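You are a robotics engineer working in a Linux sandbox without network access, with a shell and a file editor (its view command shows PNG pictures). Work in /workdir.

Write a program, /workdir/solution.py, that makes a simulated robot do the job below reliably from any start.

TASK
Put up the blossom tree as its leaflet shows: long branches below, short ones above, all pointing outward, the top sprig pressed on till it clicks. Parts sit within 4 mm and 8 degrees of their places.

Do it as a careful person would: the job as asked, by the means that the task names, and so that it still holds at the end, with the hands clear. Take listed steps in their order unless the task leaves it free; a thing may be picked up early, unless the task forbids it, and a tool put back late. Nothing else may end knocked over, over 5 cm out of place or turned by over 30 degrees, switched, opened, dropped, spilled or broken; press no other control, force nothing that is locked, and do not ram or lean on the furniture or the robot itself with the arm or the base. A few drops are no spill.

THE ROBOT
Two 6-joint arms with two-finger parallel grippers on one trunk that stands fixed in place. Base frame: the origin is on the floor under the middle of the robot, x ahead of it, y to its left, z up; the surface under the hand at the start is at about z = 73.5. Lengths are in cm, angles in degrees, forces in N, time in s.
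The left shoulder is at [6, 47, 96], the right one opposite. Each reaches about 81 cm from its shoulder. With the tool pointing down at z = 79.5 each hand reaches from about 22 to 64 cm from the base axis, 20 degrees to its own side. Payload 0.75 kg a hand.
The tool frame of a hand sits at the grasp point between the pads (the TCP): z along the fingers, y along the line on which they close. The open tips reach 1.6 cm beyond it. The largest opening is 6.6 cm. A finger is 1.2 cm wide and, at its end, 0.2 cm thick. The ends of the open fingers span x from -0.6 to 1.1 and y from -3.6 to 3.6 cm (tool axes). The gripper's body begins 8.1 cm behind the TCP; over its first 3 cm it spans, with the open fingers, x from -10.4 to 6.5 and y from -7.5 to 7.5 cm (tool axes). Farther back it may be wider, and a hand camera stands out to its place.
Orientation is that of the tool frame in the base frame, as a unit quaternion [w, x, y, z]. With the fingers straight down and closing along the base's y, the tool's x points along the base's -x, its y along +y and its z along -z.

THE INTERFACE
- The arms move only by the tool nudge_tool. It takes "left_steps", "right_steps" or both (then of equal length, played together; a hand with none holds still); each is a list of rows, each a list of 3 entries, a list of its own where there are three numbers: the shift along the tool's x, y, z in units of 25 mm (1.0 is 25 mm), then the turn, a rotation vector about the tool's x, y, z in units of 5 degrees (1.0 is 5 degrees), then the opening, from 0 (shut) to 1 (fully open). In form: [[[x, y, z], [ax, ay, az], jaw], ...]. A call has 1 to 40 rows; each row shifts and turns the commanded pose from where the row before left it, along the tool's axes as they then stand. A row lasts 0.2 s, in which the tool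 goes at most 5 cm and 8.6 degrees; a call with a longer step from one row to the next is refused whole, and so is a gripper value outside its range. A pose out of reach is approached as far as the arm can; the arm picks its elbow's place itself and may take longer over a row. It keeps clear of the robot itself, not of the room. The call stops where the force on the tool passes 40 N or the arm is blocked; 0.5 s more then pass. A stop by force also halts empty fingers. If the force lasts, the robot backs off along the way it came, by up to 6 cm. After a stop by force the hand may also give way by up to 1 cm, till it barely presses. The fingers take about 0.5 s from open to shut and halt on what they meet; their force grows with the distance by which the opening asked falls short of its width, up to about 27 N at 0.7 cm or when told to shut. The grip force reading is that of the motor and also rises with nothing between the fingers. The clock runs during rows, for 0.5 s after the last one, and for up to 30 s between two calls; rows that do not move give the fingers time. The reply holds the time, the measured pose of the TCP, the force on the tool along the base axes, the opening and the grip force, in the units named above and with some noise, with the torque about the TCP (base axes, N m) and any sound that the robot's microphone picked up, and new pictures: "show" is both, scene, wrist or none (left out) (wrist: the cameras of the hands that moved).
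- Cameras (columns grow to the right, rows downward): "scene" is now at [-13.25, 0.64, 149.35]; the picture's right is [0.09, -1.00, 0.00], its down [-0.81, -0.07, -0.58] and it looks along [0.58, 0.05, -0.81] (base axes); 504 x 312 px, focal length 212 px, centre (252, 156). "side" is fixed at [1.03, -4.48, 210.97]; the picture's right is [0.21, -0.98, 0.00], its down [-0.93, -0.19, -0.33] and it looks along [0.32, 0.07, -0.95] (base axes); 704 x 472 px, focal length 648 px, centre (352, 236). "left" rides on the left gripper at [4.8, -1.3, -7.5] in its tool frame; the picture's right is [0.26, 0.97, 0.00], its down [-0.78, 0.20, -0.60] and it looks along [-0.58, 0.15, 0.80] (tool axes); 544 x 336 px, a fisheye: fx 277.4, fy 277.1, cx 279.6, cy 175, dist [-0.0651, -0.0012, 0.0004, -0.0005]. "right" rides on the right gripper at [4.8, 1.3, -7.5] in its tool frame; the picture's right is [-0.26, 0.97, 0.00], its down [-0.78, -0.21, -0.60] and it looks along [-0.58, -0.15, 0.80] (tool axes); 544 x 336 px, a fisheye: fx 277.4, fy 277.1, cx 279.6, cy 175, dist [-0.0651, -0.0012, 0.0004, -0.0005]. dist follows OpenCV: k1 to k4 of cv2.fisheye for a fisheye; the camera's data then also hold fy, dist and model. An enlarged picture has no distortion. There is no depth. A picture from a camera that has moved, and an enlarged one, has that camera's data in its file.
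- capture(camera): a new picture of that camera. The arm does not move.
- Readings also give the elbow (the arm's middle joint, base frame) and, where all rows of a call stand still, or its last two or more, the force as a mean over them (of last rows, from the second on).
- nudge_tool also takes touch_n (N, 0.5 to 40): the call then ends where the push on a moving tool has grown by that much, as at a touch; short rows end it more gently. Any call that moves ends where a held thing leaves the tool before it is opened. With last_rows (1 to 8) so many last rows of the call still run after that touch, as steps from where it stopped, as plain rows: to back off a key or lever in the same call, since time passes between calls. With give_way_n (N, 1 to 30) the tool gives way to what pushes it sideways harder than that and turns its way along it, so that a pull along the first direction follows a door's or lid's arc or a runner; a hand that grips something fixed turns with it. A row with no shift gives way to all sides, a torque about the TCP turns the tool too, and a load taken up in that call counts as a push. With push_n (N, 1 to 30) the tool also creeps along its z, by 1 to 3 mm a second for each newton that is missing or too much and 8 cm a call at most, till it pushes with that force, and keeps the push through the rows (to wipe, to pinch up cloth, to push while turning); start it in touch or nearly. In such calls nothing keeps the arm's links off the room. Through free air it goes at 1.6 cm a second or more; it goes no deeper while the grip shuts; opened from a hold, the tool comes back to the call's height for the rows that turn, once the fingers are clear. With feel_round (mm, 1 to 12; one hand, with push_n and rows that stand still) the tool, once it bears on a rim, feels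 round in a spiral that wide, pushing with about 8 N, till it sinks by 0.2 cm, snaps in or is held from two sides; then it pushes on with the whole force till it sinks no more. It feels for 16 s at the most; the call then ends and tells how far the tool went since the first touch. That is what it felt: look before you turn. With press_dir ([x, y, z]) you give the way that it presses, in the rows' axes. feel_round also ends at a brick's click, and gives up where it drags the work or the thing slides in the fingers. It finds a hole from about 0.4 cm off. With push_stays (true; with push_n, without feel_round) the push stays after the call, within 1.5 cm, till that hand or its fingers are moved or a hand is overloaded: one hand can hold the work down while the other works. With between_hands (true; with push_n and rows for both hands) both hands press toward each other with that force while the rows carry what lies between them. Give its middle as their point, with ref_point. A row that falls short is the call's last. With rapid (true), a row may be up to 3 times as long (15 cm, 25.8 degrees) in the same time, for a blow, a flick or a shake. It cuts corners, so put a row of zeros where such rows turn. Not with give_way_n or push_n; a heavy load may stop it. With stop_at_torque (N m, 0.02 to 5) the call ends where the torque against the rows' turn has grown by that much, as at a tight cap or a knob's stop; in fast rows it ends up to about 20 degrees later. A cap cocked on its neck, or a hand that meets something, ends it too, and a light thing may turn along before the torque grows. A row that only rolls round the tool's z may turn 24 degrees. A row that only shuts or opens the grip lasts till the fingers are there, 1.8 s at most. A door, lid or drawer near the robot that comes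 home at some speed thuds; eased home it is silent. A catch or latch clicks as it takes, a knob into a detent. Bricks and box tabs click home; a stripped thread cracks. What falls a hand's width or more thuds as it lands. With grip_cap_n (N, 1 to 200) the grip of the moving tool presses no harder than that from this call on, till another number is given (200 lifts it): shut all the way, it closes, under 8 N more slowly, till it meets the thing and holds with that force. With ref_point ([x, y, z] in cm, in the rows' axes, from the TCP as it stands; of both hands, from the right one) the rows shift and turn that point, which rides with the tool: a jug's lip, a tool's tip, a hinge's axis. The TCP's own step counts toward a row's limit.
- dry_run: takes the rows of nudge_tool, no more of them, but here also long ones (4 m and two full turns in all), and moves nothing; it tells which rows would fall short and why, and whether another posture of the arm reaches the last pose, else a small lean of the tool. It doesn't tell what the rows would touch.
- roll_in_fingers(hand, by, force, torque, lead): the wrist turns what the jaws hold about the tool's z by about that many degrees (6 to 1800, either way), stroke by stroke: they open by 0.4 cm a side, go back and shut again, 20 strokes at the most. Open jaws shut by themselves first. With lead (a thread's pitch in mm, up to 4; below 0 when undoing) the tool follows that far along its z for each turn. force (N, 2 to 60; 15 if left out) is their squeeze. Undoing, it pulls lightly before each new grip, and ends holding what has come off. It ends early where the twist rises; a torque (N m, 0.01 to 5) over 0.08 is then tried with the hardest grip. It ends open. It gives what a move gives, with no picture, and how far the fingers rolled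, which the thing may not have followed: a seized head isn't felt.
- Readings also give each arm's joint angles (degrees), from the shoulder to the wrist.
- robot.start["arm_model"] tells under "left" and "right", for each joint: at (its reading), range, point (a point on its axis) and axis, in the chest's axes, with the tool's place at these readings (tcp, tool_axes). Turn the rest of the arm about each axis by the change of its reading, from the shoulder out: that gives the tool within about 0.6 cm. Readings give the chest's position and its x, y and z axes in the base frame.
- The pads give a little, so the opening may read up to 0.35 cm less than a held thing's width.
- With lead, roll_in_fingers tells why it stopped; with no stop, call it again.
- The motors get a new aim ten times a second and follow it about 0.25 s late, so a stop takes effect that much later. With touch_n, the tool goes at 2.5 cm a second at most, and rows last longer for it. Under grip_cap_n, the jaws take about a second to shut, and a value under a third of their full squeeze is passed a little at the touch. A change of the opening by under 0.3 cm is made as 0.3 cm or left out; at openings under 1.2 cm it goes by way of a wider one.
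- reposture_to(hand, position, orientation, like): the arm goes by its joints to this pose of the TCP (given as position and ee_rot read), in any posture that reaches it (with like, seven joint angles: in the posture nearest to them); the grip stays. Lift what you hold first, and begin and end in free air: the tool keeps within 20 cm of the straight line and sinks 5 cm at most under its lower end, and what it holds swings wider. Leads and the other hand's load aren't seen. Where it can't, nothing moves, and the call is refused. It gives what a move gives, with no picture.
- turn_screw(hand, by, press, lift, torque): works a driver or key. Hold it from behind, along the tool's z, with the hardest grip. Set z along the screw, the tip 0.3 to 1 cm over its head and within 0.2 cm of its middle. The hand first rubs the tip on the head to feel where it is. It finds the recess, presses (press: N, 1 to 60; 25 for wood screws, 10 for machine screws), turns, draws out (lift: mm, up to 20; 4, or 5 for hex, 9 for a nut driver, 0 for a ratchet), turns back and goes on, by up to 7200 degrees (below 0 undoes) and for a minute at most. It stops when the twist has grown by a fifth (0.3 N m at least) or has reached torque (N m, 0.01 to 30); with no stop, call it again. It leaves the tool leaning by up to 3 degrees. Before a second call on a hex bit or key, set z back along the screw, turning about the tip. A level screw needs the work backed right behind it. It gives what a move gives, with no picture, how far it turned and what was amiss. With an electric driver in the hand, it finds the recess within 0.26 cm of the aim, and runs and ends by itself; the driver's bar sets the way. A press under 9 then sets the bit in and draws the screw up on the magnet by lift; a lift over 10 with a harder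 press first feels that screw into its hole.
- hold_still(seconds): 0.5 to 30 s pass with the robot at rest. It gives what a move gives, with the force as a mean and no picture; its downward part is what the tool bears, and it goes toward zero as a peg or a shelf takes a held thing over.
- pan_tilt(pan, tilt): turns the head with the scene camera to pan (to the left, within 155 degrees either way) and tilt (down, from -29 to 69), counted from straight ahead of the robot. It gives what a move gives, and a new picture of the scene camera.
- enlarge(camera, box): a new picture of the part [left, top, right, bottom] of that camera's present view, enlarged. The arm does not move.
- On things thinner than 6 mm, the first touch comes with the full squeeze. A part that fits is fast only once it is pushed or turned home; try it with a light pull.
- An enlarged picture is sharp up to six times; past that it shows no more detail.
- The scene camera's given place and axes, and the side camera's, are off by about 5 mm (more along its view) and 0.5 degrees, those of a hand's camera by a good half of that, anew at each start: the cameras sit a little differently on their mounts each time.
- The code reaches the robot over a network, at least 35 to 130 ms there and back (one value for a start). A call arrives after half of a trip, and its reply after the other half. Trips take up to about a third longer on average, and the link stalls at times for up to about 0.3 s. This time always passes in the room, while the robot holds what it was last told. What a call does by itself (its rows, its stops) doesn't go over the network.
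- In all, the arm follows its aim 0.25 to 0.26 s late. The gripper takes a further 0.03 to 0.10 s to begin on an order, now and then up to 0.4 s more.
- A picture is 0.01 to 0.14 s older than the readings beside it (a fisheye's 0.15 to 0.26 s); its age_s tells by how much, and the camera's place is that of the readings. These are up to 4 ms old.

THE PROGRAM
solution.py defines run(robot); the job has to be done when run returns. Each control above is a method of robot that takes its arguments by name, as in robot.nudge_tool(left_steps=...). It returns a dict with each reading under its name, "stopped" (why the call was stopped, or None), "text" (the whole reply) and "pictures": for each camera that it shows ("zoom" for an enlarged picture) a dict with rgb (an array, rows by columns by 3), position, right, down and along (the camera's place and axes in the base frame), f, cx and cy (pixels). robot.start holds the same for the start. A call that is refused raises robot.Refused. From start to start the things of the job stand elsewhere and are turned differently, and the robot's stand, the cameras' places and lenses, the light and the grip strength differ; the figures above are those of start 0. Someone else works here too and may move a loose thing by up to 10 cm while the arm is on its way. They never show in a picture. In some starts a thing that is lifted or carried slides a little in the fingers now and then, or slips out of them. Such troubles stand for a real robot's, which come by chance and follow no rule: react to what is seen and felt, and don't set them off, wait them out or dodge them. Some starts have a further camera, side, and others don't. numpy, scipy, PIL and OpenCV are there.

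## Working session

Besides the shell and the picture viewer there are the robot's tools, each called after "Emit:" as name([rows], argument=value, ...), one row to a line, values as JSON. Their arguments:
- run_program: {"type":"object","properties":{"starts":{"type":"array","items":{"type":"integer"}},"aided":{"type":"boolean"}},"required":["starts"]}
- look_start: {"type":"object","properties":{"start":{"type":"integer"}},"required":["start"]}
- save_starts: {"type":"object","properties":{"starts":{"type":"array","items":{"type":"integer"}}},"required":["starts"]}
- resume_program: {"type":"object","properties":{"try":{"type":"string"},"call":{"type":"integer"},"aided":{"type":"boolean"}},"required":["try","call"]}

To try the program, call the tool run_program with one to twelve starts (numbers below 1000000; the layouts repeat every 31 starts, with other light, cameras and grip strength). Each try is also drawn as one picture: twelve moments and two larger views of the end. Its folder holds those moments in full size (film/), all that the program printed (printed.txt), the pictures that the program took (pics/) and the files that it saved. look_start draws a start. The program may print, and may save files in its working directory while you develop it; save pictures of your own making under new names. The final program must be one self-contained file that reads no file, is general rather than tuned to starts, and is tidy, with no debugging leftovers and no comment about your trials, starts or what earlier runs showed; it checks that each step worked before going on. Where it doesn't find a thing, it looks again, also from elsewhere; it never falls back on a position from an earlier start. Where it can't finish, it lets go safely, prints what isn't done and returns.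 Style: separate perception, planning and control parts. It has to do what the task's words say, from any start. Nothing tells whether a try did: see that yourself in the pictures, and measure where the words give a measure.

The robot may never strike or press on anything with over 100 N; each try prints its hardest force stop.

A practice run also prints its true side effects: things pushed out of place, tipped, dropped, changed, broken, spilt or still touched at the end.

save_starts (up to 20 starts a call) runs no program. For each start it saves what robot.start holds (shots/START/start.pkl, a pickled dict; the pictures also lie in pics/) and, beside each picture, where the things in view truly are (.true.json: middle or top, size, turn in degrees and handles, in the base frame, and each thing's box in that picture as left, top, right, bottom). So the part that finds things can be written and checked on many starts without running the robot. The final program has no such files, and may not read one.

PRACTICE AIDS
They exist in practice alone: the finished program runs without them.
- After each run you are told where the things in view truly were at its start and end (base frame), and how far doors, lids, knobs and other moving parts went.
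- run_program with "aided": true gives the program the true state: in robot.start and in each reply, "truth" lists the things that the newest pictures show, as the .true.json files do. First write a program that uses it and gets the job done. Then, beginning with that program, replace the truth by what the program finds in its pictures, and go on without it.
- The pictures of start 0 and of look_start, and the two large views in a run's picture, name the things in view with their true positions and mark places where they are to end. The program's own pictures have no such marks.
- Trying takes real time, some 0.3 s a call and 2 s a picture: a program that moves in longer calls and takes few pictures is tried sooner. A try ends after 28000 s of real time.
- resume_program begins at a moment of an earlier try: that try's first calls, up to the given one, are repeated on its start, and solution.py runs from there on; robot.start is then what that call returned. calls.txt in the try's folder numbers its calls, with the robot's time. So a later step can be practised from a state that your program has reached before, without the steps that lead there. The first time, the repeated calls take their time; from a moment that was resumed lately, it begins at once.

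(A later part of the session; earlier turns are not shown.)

```bash
cd /workdir; ls; wc -l src/*.py; cat src/a_math.py src/b_arm.py
```

```text
dev
pics
runs
shots
solution.py
src
start0
  116 src/a_math.py
   68 src/b_arm.py
  120 src/c_shapes.py
  130 src/d_models.py
   78 src/e_kit.py
  243 src/f_vision.py
  196 src/g_world.py
  120 src/h_motion.py
   44 src/i_grasps.py
  257 src/j_eyes.py
  108 src/k_control.py
 1480 total
import numpy as np
import cv2
from scipy import ndimage
from scipy.spatial.transform import Rotation

UP = np.array([0.0, 0.0, 1.0])
RANDOM = np.random.default_rng(0)


def unit(v):
    v = np.asarray(v, float)
    return v / np.maximum(np.linalg.norm(v, axis=-1, keepdims=True), 1e-12)


def norm(v):
    return float(np.linalg.norm(v))


def pose(R=None, p=None):
    T = np.eye(4)
    if R is not None:
        T[:3, :3] = R
    if p is not None:
        T[:3, 3] = p
    return T


def shift(x=0.0, y=0.0, z=0.0):
    return pose(p=[x, y, z])


def rot(v):
    return Rotation.from_rotvec(v).as_matrix()


def rotvec(R):
    return Rotation.from_matrix(R).as_rotvec()


def spin(axis, angle):
    """Rotation matrix, or a stack of them, about a coordinate axis; radians."""
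    angle = np.asarray(angle, float)
    i, j = (axis + 1) % 3, (axis + 2) % 3
    R = np.zeros(angle.shape + (3, 3))
    R[..., axis, axis] = 1
    R[..., i, i] = R[..., j, j] = np.cos(angle)
    R[..., j, i] = np.sin(angle)
    R[..., i, j] = -R[..., j, i]
    return R


def turn(axis, degrees):
    return pose(spin(axis, np.radians(degrees)))


def upright(rows):
    """A stack of poses from rows of x, y, z and yaw in degrees."""
    rows = np.asarray(rows, float)
    T = np.tile(np.eye(4), (len(rows), 1, 1))
    T[:, :3, :3], T[:, :3, 3] = spin(2, np.radians(rows[:, 3])), rows[:, :3]
    return T


def inv(T):
    R = np.swapaxes(T[..., :3, :3], -1, -2)
    out = np.zeros_like(T)
    out[..., :3, :3] = R
    out[..., :3, 3] = -(R @ T[..., :3, 3:])[..., 0]
    out[..., 3, 3] = 1
    return out


def apply(T, X):
    """Points X carried by the pose T, or by each of a stack of poses."""
    X = np.asarray(X, float)
    if T.ndim == 2:
        return X @ T[:3, :3].T + T[:3, 3]
    return X @ np.swapaxes(T[..., :3, :3], -1, -2) + T[..., None, :3, 3]


def frame(p, z, x_hint):
    z = unit(z)
    x = unit(np.asarray(x_hint, float) - z * np.dot(x_hint, z))
    return pose(np.c_[x, np.cross(z, x), z], p)


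def apart(A, B, at=(0, 0, 0)):
    """Distance (cm) at a point of the frames, and angle (degrees), between two poses."""
    return norm(apply(A, at) - apply(B, at)), np.degrees(norm(rotvec(A[:3, :3].T @ B[:3, :3])))


def blend(A, B, t):
    return pose(A[:3, :3] @ rot(t * rotvec(A[:3, :3].T @ B[:3, :3])), A[:3, 3] + t * (B[:3, 3] - A[:3, 3]))


def moved(T, step, about):
    """T shifted by step[:3] and turned by the rotation vector step[3:] about a point."""
    R = rot(step[3:])
    return pose(R @ T[:3, :3], R @ (T[:3, 3] - about) + about + step[:3])


def wrap(angle):
    return (angle + np.pi) % (2 * np.pi) - np.pi


def yaw_of(T):
    return np.degrees(np.arctan2(T[1, 0], T[0, 0]))


def tilt_of(T):
    return np.degrees(np.arccos(np.clip(T[2, 2], -1, 1)))


def spread(cm, degrees):
    """Six sizes: for the shifts along, and the turns about, the three axes."""
    return np.r_[np.broadcast_to(cm, 3), np.radians(np.broadcast_to(degrees, 3))]
from a_math import *

HANDS = ("left", "right")
OTHER = {"left": "right", "right": "left"}
SIDE = {"left": 1.0, "right": -1.0}
SHOULDER = {hand: np.array([6.0, 47.0 * SIDE[hand], 96.0]) for hand in HANDS}
UPPER_ARM, FOREARM, WRIST_TO_TCP, KINK = np.hypot(30, 5.96), 30.0, 19.97, np.arctan2(5.96, 30)
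JOINT_LOW = np.radians([-170, -99, 24, -169, -99, -169])
JOINT_HIGH = np.radians([170, 65, 165, 169, 120, 169])
FULL_OPENING = 6.6


def chain(hand, q):
    """Tool pose, joint axes and points on them, for one or many sets of joint angles."""
    q, s = np.asarray(q, float), -SIDE[hand]
    A = spin(2, s * q[..., 0])
    B = A @ spin(1, q[..., 1] + q[..., 2])
    C = B @ spin(2, s * q[..., 3])
    R = C @ spin(1, q[..., 4]) @ spin(2, s * q[..., 5])
    elbow = SHOULDER[hand] + UPPER_ARM * (A @ spin(1, q[..., 1] + KINK))[..., 2]
    wrist = elbow + FOREARM * B[..., 2]
    T = np.zeros(q.shape[:-1] + (4, 4))
    T[..., :3, :3], T[..., :3, 3], T[..., 3, 3] = R, wrist + WRIST_TO_TCP * R[..., 2], 1
    shoulder = np.broadcast_to(SHOULDER[hand], elbow.shape)
    axes = np.stack([s * A[..., 2], A[..., 1], A[..., 1], s * B[..., 2], C[..., 1], s * R[..., 2]], -2)
    return T, axes, np.stack([shoulder, shoulder, elbow, wrist, wrist, wrist], -2)


def forward(hand, q):
    return chain(hand, q)[0]


def jacobian(hand, q, point):
    """Shift of a point that rides on the tool, and turn of the tool, for each joint."""
    _, axes, points = chain(hand, q)
    return np.c_[np.cross(axes, point - points), axes].T


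def inverse(hand, T):
    """Both wrist postures (axis -2) for one or many tool poses; out of reach, the elbow is straight."""
    s = -SIDE[hand]
    w = T[..., :3, 3] - WRIST_TO_TCP * T[..., :3, 2] - SHOULDER[hand]
    heading = np.arctan2(w[..., 1], w[..., 0])
    bend = np.arccos(np.clip(((w * w).sum(-1) - UPPER_ARM ** 2 - FOREARM ** 2) / (2 * UPPER_ARM * FOREARM), -1, 1))
    lean = (np.arctan2(np.hypot(w[..., 0], w[..., 1]), w[..., 2])
            - np.arctan2(FOREARM * np.sin(bend), UPPER_ARM + FOREARM * np.cos(bend)))
    M = np.swapaxes(spin(2, heading) @ spin(1, lean + bend), -1, -2) @ T[..., :3, :3]
    q = np.stack([s * heading, lean - KINK, bend + KINK, s * np.arctan2(M[..., 1, 2], M[..., 0, 2]),
                  np.arccos(np.clip(M[..., 2, 2], -1, 1)), s * np.arctan2(M[..., 2, 1], -M[..., 2, 0])], -1)
    return np.stack([q, wrap(q * [1, 1, 1, 1, -1, 1] + [0, 0, 0, np.pi, 0, np.pi])], -2)


def nearest_posture(hand, T, like):
    """The joint angles for tool poses T that lie nearest to the angles `like`."""
    like = np.asarray(like)[..., None, :]
    both = like + wrap(inverse(hand, T) - like)
    cost = np.abs(both - like).sum(-1)
    return np.where((cost[..., 0] <= cost[..., 1])[..., None], both[..., 0, :], both[..., 1, :])


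def in_range(q):
    return ((q > JOINT_LOW) & (q < JOINT_HIGH)).all(-1)


def camera_mount(hand):
    """Where a hand's camera nominally sits in the tool frame."""
    s = SIDE[hand]
    return frame([4.8, -1.28 * s, -7.48], [-0.5776, 0.153 * s, 0.8018], [0.2566 * s, 0.9665, 0])
```

```bash
cd /workdir; cat src/c_shapes.py src/d_models.py src/e_kit.py
```

```text
from functools import cached_property, lru_cache
from b_arm import *


def block(centre, half, radius=0.0, stuff=None, R=None):
    """A box of that half size whose edges are rounded."""
    return pose(R, centre), np.maximum(np.array(half, float) - radius, 0), radius, stuff


def rod(a, b, radius, stuff=None):
    a, b = np.array(a, float), np.array(b, float)
    return frame((a + b) / 2, b - a, [0.3, 0.8, 0.5]), np.array([0, 0, norm(b - a) / 2]), radius, stuff


def ball(centre, radius, stuff=None):
    return pose(p=centre), np.zeros(3), radius, stuff


class Shape:
    """A rough body, made of rounded boxes, for clearances and lines of sight."""

    def __init__(self, pieces):
        self.pieces = pieces
        frames = np.array([piece[0] for piece in pieces])
        half = np.array([piece[1] for piece in pieces])
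        radius = np.array([piece[2] for piece in pieces])
        self.local = np.swapaxes(inv(frames)[:, :3], 0, 1).astype(np.float32)
        self.half, self.radius = half.T[..., None].astype(np.float32), radius[:, None].astype(np.float32)
        reach = (np.abs(frames[:, :3, :3]) @ half[..., None])[..., 0] + radius[:, None]
        self.low, self.high = (frames[:, :3, 3] - reach).min(0), (frames[:, :3, 3] + reach).max(0)
        self.middle = (self.low + self.high) / 2

    def distances(self, X):
        """Signed distance from each piece (rows) to each point (columns)."""
        d = np.abs(self.local[..., :3] @ X.T.astype(np.float32) + self.local[..., 3:]) - self.half
        inside = np.minimum(d.max(0), 0)
        return np.sqrt(np.square(np.maximum(d, 0, out=d), out=d).sum(0)) + inside - self.radius

    def distance(self, X):
        return np.concatenate([self.distances(X[i:i + 4000]).min(0) for i in range(0, max(len(X), 1), 4000)])

    @cached_property
    def balls(self):
        """Balls (x, y, z, radius) that fill the shape."""
        out = []
        for T, half, radius, _ in self.pieces:
            core, size = half - half.min(), radius + half.min()
            steps = [np.linspace(-h, h, 1 + int(np.ceil(2 * h / max(1.3 * size, 0.4)))) for h in core]
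            out += [[*apply(T, p), size] for p in grid(*steps)]
            if half.min() > 0.2:
                out += [[*apply(T, p), radius] for p in grid(*np.c_[-half, half])]
        return np.array(out)


def grid(*axes):
    return np.stack(np.meshgrid(*axes, indexing="ij"), -1).reshape(-1, len(axes))


def carry(T, balls):
    """Balls carried by a pose, or by each of a stack of poses."""
    X = apply(T, balls[:, :3])
    return np.concatenate([X, np.broadcast_to(balls[:, 3:], X.shape[:-1] + (1,))], -1)


def clearance(things, balls, enough=3.0):
    """Least gap, up to `enough`, between the things (shape, pose) and each set of balls (last but one axis)."""
    flat = np.ascontiguousarray(balls.reshape(-1, 4).T, dtype=np.float32)
    gap = np.full(flat.shape[1], enough, np.float32)
    for shape, T in things:
        middle = apply(T, shape.middle).astype(np.float32)
        reach = (np.abs(T[:3, :3]) @ (shape.high - shape.middle) + enough).astype(np.float32)
        near = np.flatnonzero(np.abs(flat[2] - middle[2]) - flat[3] < reach[2])
        for axis in (1, 0):
            near = near[np.abs(flat[axis, near] - middle[axis]) - flat[3, near] < reach[axis]]
        if len(near):
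            gap[near] = np.minimum(gap[near], shape.distance(apply(inv(T), flat[:3, near].T)) - flat[3, near])
    return gap.reshape(balls.shape[:-1]).min(-1)


def in_sight(things, eyes, X, skip=0.45):
    """Whether nothing stands between each eye and each point; the last `skip` cm before a point don't count."""
    ray = eyes[..., None, :] - X
    length = np.linalg.norm(ray, axis=-1, keepdims=True)
    along = np.minimum(skip + np.cumsum(np.linspace(0, 1.5, 32))[:, None], length[..., None, :] - 1.6)
    points = X[..., None, :] + (ray / length)[..., None, :] * along
    return clearance(things, np.concatenate([points, np.zeros_like(along)], -1), 0.1) > 0.05


@lru_cache(maxsize=None)
def gripper_shape(millimetres):
    """A hand in its tool frame, with the fingers that far apart."""
    pieces = [block([-0.1, 0, -8.4], [2.9, 7.6, 1.3], 0.8), block([-0.8, 0, -11.3], [3.0, 2.4, 2.0], 1.0),
              block([-8.0, 0, -11.3], [3.0, 2.7, 2.5], 1.2), block([-4.0, 0, -13.0], [3.0, 2.0, 1.5], 1.4),
              rod([0, 0, -15.5], [0, 0, -20], 3.8), rod([5.0, -1.4, -8.1], [5.0, 1.4, -8.1], 1.4), rod([4.6, 0, -9.3], [2.0, 0, -11.0], 1.6)]
    for side in (-1, 1):
        for z in (1.5, 1.2, 0.85, 0.4, -0.15, -0.85, -1.7, -2.7, -3.9):
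            back = 1.6 - z
            radius = 0.1 + back / 6.3
            y, x = side * (millimetres / 20 + radius + 0.05 * max(-z, 0)), 0.6 + 0.35 * back - radius
            pieces.append(rod([-x, y, z], [x, y, z], radius))
        pieces.append(block([0, side * (millimetres / 20 + 1.3), -6.0], [2.0, 1.3, 1.3], 1.1))
    return Shape(pieces)


def gripper(opening):
    return gripper_shape(int(round(10 * opening)))


def arm_balls(hand, q):
    """Balls along the upper arm and the forearm."""
    points = chain(hand, q)[2]
    shoulder, elbow, wrist = (points[..., i:i + 1, :] for i in (0, 2, 3))
    X = np.concatenate([shoulder + (elbow - shoulder) * np.linspace(0.4, 1, 4)[:, None],
                        elbow + (wrist - elbow) * np.linspace(0.15, 0.9, 7)[:, None]], -2)
    return np.concatenate([X, np.broadcast_to(np.r_[[6.5] * 4, [4.0] * 7][:, None], X.shape[:-1] + (1,))], -1)


def arm_shape(hand, q):
    _, _, points = chain(hand, q)
    return Shape([rod(0.6 * points[0] + 0.4 * points[2], points[2], 6.5), rod(points[2], points[3], 4.0)])
from c_shapes import *

PAINTS = ("bark", "peg", "bloom", "socket", "moss", "glaze", "holder", "board", "table", "finger", "paper", "hole")
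KIT_PAINTS = 6


def square(half, z, corner=0.0):
    """A ring of points round a square, with rounded corners if wanted."""
    return np.array([[sx * (half - corner) + corner * np.cos(a), sy * (half - corner) + corner * np.sin(a), z]
                     for k, (sx, sy) in enumerate([(1, 1), (-1, 1), (-1, -1), (1, -1)])
                     for a in np.radians(90 * k + np.array([0, 30, 60, 90] if corner else [0]))])


def circle(radius, z, count=16):
    a = np.arange(count) * 2 * np.pi / count
    return np.c_[radius * np.cos(a), radius * np.sin(a), np.full(count, z)]


class Solid:
    """An exact convex body, lofted through rings of points: its planes, and its edges with the planes beside them."""

    def __init__(self, rings, paint, creases=True, traced=True, joined=(), at=np.eye(4)):
        rings = np.array([apply(at, ring) for ring in rings])
        m, n = rings.shape[:2]
        points, sides, planes = rings.reshape(-1, 3), {}, []
        faces = [[i * n + j, i * n + (j + 1) % n, i * n + n + (j + 1) % n, i * n + n + j] for i in range(m - 1) for j in range(n)]
        for face in faces + [list(range(n)), list(range(m * n - n, m * n))]:
            P = points[face]
            normal = unit(np.cross(P - P.mean(0), np.roll(P, -1, 0) - P.mean(0)).sum(0))
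            normal *= np.sign(normal @ (P.mean(0) - points.mean(0)))
            for a, b in zip(face, face[1:] + face[:1]):
                sides.setdefault((min(a, b), max(a, b)), []).append(len(planes))
            planes.append(np.r_[normal, -normal @ P.mean(0)])
        sides = {(a, b): faces for (a, b), faces in sides.items() if a // n != b // n or a // n not in joined}
        self.planes, self.paint = np.array(planes), PAINTS.index(paint)
        self.ends, self.beside = points[np.array(list(sides))], self.planes[np.array(list(sides.values()))]
        self.creased = ((self.beside[:, 0, :3] * self.beside[:, 1, :3]).sum(1) < 0.5) & creases
        self.traced, self.sunk, self.outward = traced, False, self.beside[..., :3].sum(1)


class Hollow(Solid):
    """A square mouth in a top face: its lower edge shows where the wall faces the eye, else its upper edge."""

    def __init__(self, upper, lower, depth, paint, at):
        super().__init__([square(lower, -depth), square(upper, 0)], paint, at=at)
        walls, top, height = -self.planes[:4], self.planes[-1], apply(inv(at), self.ends)[..., 2]
        upper_edges, lower_edges = (height > -1e-6).all(1), (height < -1e-6).all(1)
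        self.ends = np.r_[self.ends[upper_edges], self.ends[lower_edges]]
        wall = walls[np.abs(self.ends.mean(1) @ walls[:, :3].T + walls[:, 3]).argmin(1)]
        self.beside = np.stack([wall, np.r_[[top] * 4, wall[4:]]], 1)
        self.creased, self.sunk, self.planes = np.arange(8) >= 4, True, self.planes[:0]
        self.outward = self.ends.mean(1) - np.repeat(self.ends.reshape(2, 8, 3).mean(1), 4, 0)


def limb(path, radii, paint="bark", **options):
    """Round solids along a bent line."""
    path = np.array(path, float)
    along = unit(np.diff(path, axis=0))
    along = unit(np.r_[along[:1], along[:-1] + along[1:], along[-1:]])
    rings = [apply(frame(p, z, [0.3, 0.9, 0.01]), circle(r, 0)) for p, z, r in zip(path, along, radii)]
    return [Solid(rings[i:i + 2], paint, creases=False, joined=(0, 1), **options) for i in range(len(path) - 1)]


def sphere_points(count):
    k = np.arange(count) + 0.5
    z, a = 1 - 2 * k / count, k * np.pi * (3 - 5 ** 0.5)
    return np.c_[np.sqrt(1 - z * z) * np.cos(a), np.sqrt(1 - z * z) * np.sin(a), z]


class Model:
    """A thing of the kit: exact solids for tracing edges, and a rough painted shape for all else."""
    SIDES = sphere_points(160)

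    def __init__(self, name, solids, pieces, mark=None, cell=0.3):
        self.name, self.shape, self.mark, self.cell = name, Shape(pieces), mark, cell
        traced = [s for s in solids if s.traced]
        self.ends, self.beside, self.creased, self.outward = (np.concatenate([getattr(s, key) for s in traced])
                                                              for key in ("ends", "beside", "creased", "outward"))
        self.paint, self.sunk = (np.concatenate([[getattr(s, key)] * len(s.ends) for s in traced]) for key in ("paint", "sunk"))
        planes = [s.planes for s in solids if len(s.planes)]
        self.planes, self.first = np.concatenate(planes), np.cumsum([0] + [len(p) for p in planes[:-1]])
        if mark:
            balls = Shape([piece for piece in pieces if piece[3] == mark]).balls
            self.heart = np.average(balls[:, :3], 0, balls[:, 3] ** 2)

    def outline(self, eye, spacing):
        """Points on the edges that an eye sees: place, direction, outward side (zero on a crease) and paint."""
        front = self.beside @ np.r_[eye, 1] > 0
        rim = front[:, 0] != front[:, 1]
        edges = np.flatnonzero(rim | (front.all(1) & self.creased))
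        lengths = np.linalg.norm(self.ends[edges, 1] - self.ends[edges, 0], axis=1)
        marks = np.arange(spacing / 2, lengths.sum(), spacing)
        k = np.searchsorted(np.cumsum(lengths), marks)
        edges, t = edges[k], (np.cumsum(lengths)[k] - marks) / lengths[k]
        along = self.ends[edges, 1] - self.ends[edges, 0]
        X = self.ends[edges, 0] + along * t[:, None]
        rate = (X - eye).astype(np.float32) @ self.planes[:, :3].T.astype(np.float32)
        cut = -(self.planes @ np.r_[eye, 1]).astype(np.float32) / np.where(rate == 0, 1e-9, rate)
        enter = np.maximum.reduceat(np.where(rate < 0, cut, 0), self.first, 1)
        leave = np.minimum.reduceat(np.where(rate >= 0, cut, 9), self.first, 1)
        slack = np.where(self.sunk[edges], 0.9, 0.03) / np.linalg.norm(X - eye, axis=1)
        seen = ~((enter < leave - 1e-4) & (enter < 1 - slack[:, None])).any(1)
        outward = np.where(self.sunk[edges, None], self.outward[edges], self.outward[edges] * rim[edges, None])
        return X[seen], unit(along[seen]), outward[seen], self.paint[edges[seen]]

    @cached_property
    def looks(self):
        """For each side that it may be seen from: points, and their colour layers and weights, on it and just beside it."""
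        shape, cell, random = self.shape, self.cell, np.random.default_rng(1)
        X = grid(*[np.arange(a - cell, b + cell, cell * 0.6) for a, b in zip(shape.low, shape.high)])
        X = X[np.abs(shape.distance(X) + 0.3 * cell) < 0.42 * cell]
        paints = np.array([PAINTS.index(piece[3]) for piece in shape.pieces])[shape.distances(X).argmin(0)]
        count, out = 130, []
        for side in self.SIDES:
            F = frame(shape.middle, side, [0.6, 0.7, 0.1])
            Y = apply(inv(F), X)
            corner = Y[:, :2].min(0) - 3 * cell
            spot = np.round((Y[:, :2] - corner) / cell).astype(int)
            nearest, order = np.full(spot.max(0) + 4, -1), np.argsort(Y[:, 2])
            nearest[tuple(spot[order].T)] = order
            depth, source = ndimage.distance_transform_edt(nearest < 0, return_indices=True)
            cells = np.argwhere((depth == 0) | ((depth > 1.2) & (depth < 2.3)))
            owner, beside = nearest[tuple(source[:, cells[:, 0], cells[:, 1]])], depth[tuple(cells.T)] > 0
            weight = np.where(paints[owner] == PAINTS.index("bloom"), 0.45, np.where(paints[owner] == PAINTS.index("peg"), 2.0, 1.0))
            layer = paints[owner] + KIT_PAINTS * beside
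            order = np.argsort(layer, kind="stable")
            picked = order[np.searchsorted(np.cumsum(weight[order]), (np.arange(count) + random.random(count)) * weight.sum() / count)]
            points = apply(F, np.c_[corner + cells * cell, Y[owner, 2]][picked])
            out.append((points, layer[picked], weight.sum() * cell ** 2 / count))
        return tuple(np.array(column, np.float32) for column in zip(*out))
from d_models import *

TABLE_TOP, BOARD_TOP, BOARD_HALF = 73.5, 74.4, (31.0, 27.5)
TRUNK_PEG, BRANCH_PEG, TRUNK_TOP, PIN_TOP = 2.87, 2.0, 15.5, 16.7
MOSS_TOP = 4.97
SOCKETS = [turn(2, angle) @ shift(radius, 0, top) for angle, radius, top in
           [(45, 5, 8.3), (135, 5, 7.5), (225, 5, 8.5), (315, 5, 7.7), (0, 2.9, 12.7), (110, 2.9, 13.5), (-110, 2.9, 13.1)]]
HOLDERS = ([(-25.6 + 9.2 * k, 14.5, 1.52, 2.2) for k in range(4)] + [(-24.7 + 8.5 * k, -15.5, 1.52, 2.2) for k in range(3)]
           + [(-23.55, 0, 2.27, 2.9)])
STANDS = upright([(x, y, height, yaw) for x, y, _, height in HOLDERS[:-1] for yaw in (0, 90, 180, 270)])
BLOSSOMS = {
    "long": [(5.7, 0.4, 4.3, 1.0), (5.7, 0.0, 3.6, 1.2), (6.3, 0.8, 5.5, 1.1), (6.4, 0.5, 2.9, 1.1), (6.5, 0.1, 3.9, 1.7), (7.3, -1.3, 4.6, 1.2),
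             (7.4, 1.2, 4.0, 1.3), (7.9, 2.2, 4.5, 0.8), (8.4, -0.2, 4.1, 1.2), (8.4, -2.1, 5.7, 0.8), (8.5, 1.2, 3.5, 0.6), (10.3, -0.5, 4.1, 0.8)],
    "short": [(3.6, -1.0, 3.5, 0.8), (3.7, 0.3, 4.5, 1.2), (3.9, 0.7, 5.6, 1.0), (4.2, -0.3, 3.5, 1.1), (4.4, 0.7, 3.5, 1.0), (4.8, -1.5, 4.2, 0.8),
              (5.3, -1.4, 3.8, 0.6), (6.1, 1.1, 3.6, 0.6)],
    "sprig": [(-1.6, 0.0, 5.2, 1.0), (-0.4, -0.3, 5.8, 0.8), (0.1, -0.4, 6.6, 0.7), (0.1, 0.5, 6.5, 0.6), (0.1, 0.2, 4.8, 1.1), (1.9, -0.1, 5.3, 0.9)]}


def blossoms(name):
    return [ball(b[:3], b[3], "bloom") for b in BLOSSOMS[name]]


def pot_model():
    solids = [Solid([square(5.85, 0), square(5.85, 5.39)], "glaze"), Hollow(5.4, 5.399, 5.39 - MOSS_TOP, "moss", shift(z=5.39)),
              Hollow(0.945, 0.82, 0.14, "hole", shift(z=MOSS_TOP))]
    pieces = [block([0, 0, 2.6], [5.85, 5.85, 2.6], 0.1, "glaze"), block([0, 0, 4.9], [5.4, 5.4, 0.5], 0.1, "moss")]
    return Model("pot", solids, pieces, "moss", 0.5)


def trunk_model():
    solids = [Solid([square(0.595, 0), square(0.8, 0.42), square(0.8, TRUNK_PEG)], "peg"),
              Solid([circle(2.3, TRUNK_PEG, 20), circle(2.18, 3.07, 20)], "bark", joined=(1,)),
              Solid([circle(2.1, 3.1), circle(1.5, 4.7)], "bark", traced=False), Solid([circle(1.5, 4.7), circle(1.17, 12)], "bark", traced=False),
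              Solid([circle(1.17, 12, 20), circle(1.045, TRUNK_TOP, 20)], "bark", joined=(0,)),
              Solid([circle(0.4, TRUNK_TOP), circle(0.4, 16.38), circle(0.285, PIN_TOP)], "peg", creases=False)]
    pieces = [block([0, 0, 1.45], [0.8, 0.8, 1.45], 0.15, "peg"), rod([0, 0, 4.4], [0, 0, 7], 1.5, "bark"), rod([0, 0, 7], [0, 0, 11], 1.3, "bark"),
              rod([0, 0, 11], [0, 0, 14.4], 1.1, "bark"), rod([0, 0, 15.5], [0, 0, 16.3], 0.4, "peg")]
    pieces += [block([0, 0, 14.9], [0.85, 0.85, 0.6], 0.45, "bark", spin(2, a)) for a in (0, np.pi / 4)]
    pieces += [rod([0, 0, 3.5], end, 0.55, "bark") for end in circle(1.8, 3.4, 8)]
    for T in SOCKETS:
        root, elbow = np.r_[1.2 * unit(T[:2, 3]), T[2, 3] - 4.0], apply(T, [-0.2, 0, -2.8])
        solids += [Solid([square(0.728, -2.1), square(0.728, 0)], "socket", at=T), Hollow(0.533, 0.415, 0.12, "hole", T),
                   Solid([square(0.728, -2.5), square(0.728, -2.11)], "bark", traced=False, at=T)] + limb([root, elbow], [0.65, 0.55], traced=False)
        pieces += [block(apply(T, [0, 0, -1.1]), [0.73, 0.73, 1.1], 0.1, "socket", T[:3, :3]), rod(root, elbow, 0.62, "bark")]
    return Model("trunk", solids, pieces, "socket", 0.4)


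def branch_model(name, bend, end):
    path = [[0.2, 0, 1.61], [bend, 0, 1.81], [end, 0, 2.6]]
    bevel = [(0, 0.295), (0.04, 0.155), (0.155, 0.04), (0.31, 0)]
    rings = bevel + [(2.2 - z, inset) for z, inset in bevel[::-1]]
    solids = [Solid([square(0.28, -BRANCH_PEG), square(0.402, 0.25 - BRANCH_PEG), square(0.402, 0)], "peg"),
              Solid([square(0.7 - inset, z, 0.311 - inset) for z, inset in rings], "bark", creases=False)] + limb(path, [0.536, 0.49, 0.39])
    pieces = [block([0, 0, -0.95], [0.4, 0.4, 1.05], 0.2, "peg"), block([0, 0, 1.1], [0.7, 0.7, 1.1], 0.3, "bark"),
              rod(path[0], path[1], 0.52, "bark"), rod(path[1], path[2], 0.45, "bark")]
    return Model(name, solids, pieces + blossoms(name), "bloom")


def sprig_model():
    solids = [Solid([circle(1.047, 0, 24), circle(1.047, 2.2, 24), circle(0.42, 3.0, 24)], "bark")]
    pieces = [rod([0, 0, 1.05], [0, 0, 1.8], 1.05, "bark"), rod([0, 0, 2.6], [0, 0, 3.6], 0.4, "bark")]
    pieces += [rod(end * [-1, -1, 1], end, 0.4, "bark") for end in circle(0.65, 0.4, 8)[:4]]
    return Model("sprig", solids, pieces + blossoms("sprig"), "bloom")


def board_model():
    solids = [Solid([square(1, z) * [*BOARD_HALF, 1] for z in (TABLE_TOP - BOARD_TOP, 0)], "board", creases=False)]
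    solids += [Solid([square(half, 0), square(half, height)], "holder", at=shift(x, y)) for x, y, half, height in HOLDERS]
    pieces = [block([0, 0, -2], [*BOARD_HALF, 2], 0, "board")]
    pieces += [block([x, y, height / 2], [half, half, height / 2], 0, "holder") for x, y, half, height in HOLDERS]
    return Model("board", solids, pieces)


POT, TRUNK, SPRIG, BOARD = pot_model(), trunk_model(), sprig_model(), board_model()
LONG, SHORT = branch_model("long", 2.6, 5.0), branch_model("short", 1.48, 2.75)
LEAFLET = Shape([block([14.6, 0, 13], [1.2, 22, 14.5], 0.5, R=spin(1, np.radians(15))), block([24, 0, 13], [7, 22, 14], 0.5)])
PLACES = [(LONG, T) for T in SOCKETS[:4]] + [(SHORT, T) for T in SOCKETS[4:]] + [(SPRIG, shift(z=TRUNK_TOP))]
TRUNK_SEAT = shift(z=MOSS_TOP - TRUNK_PEG)
```

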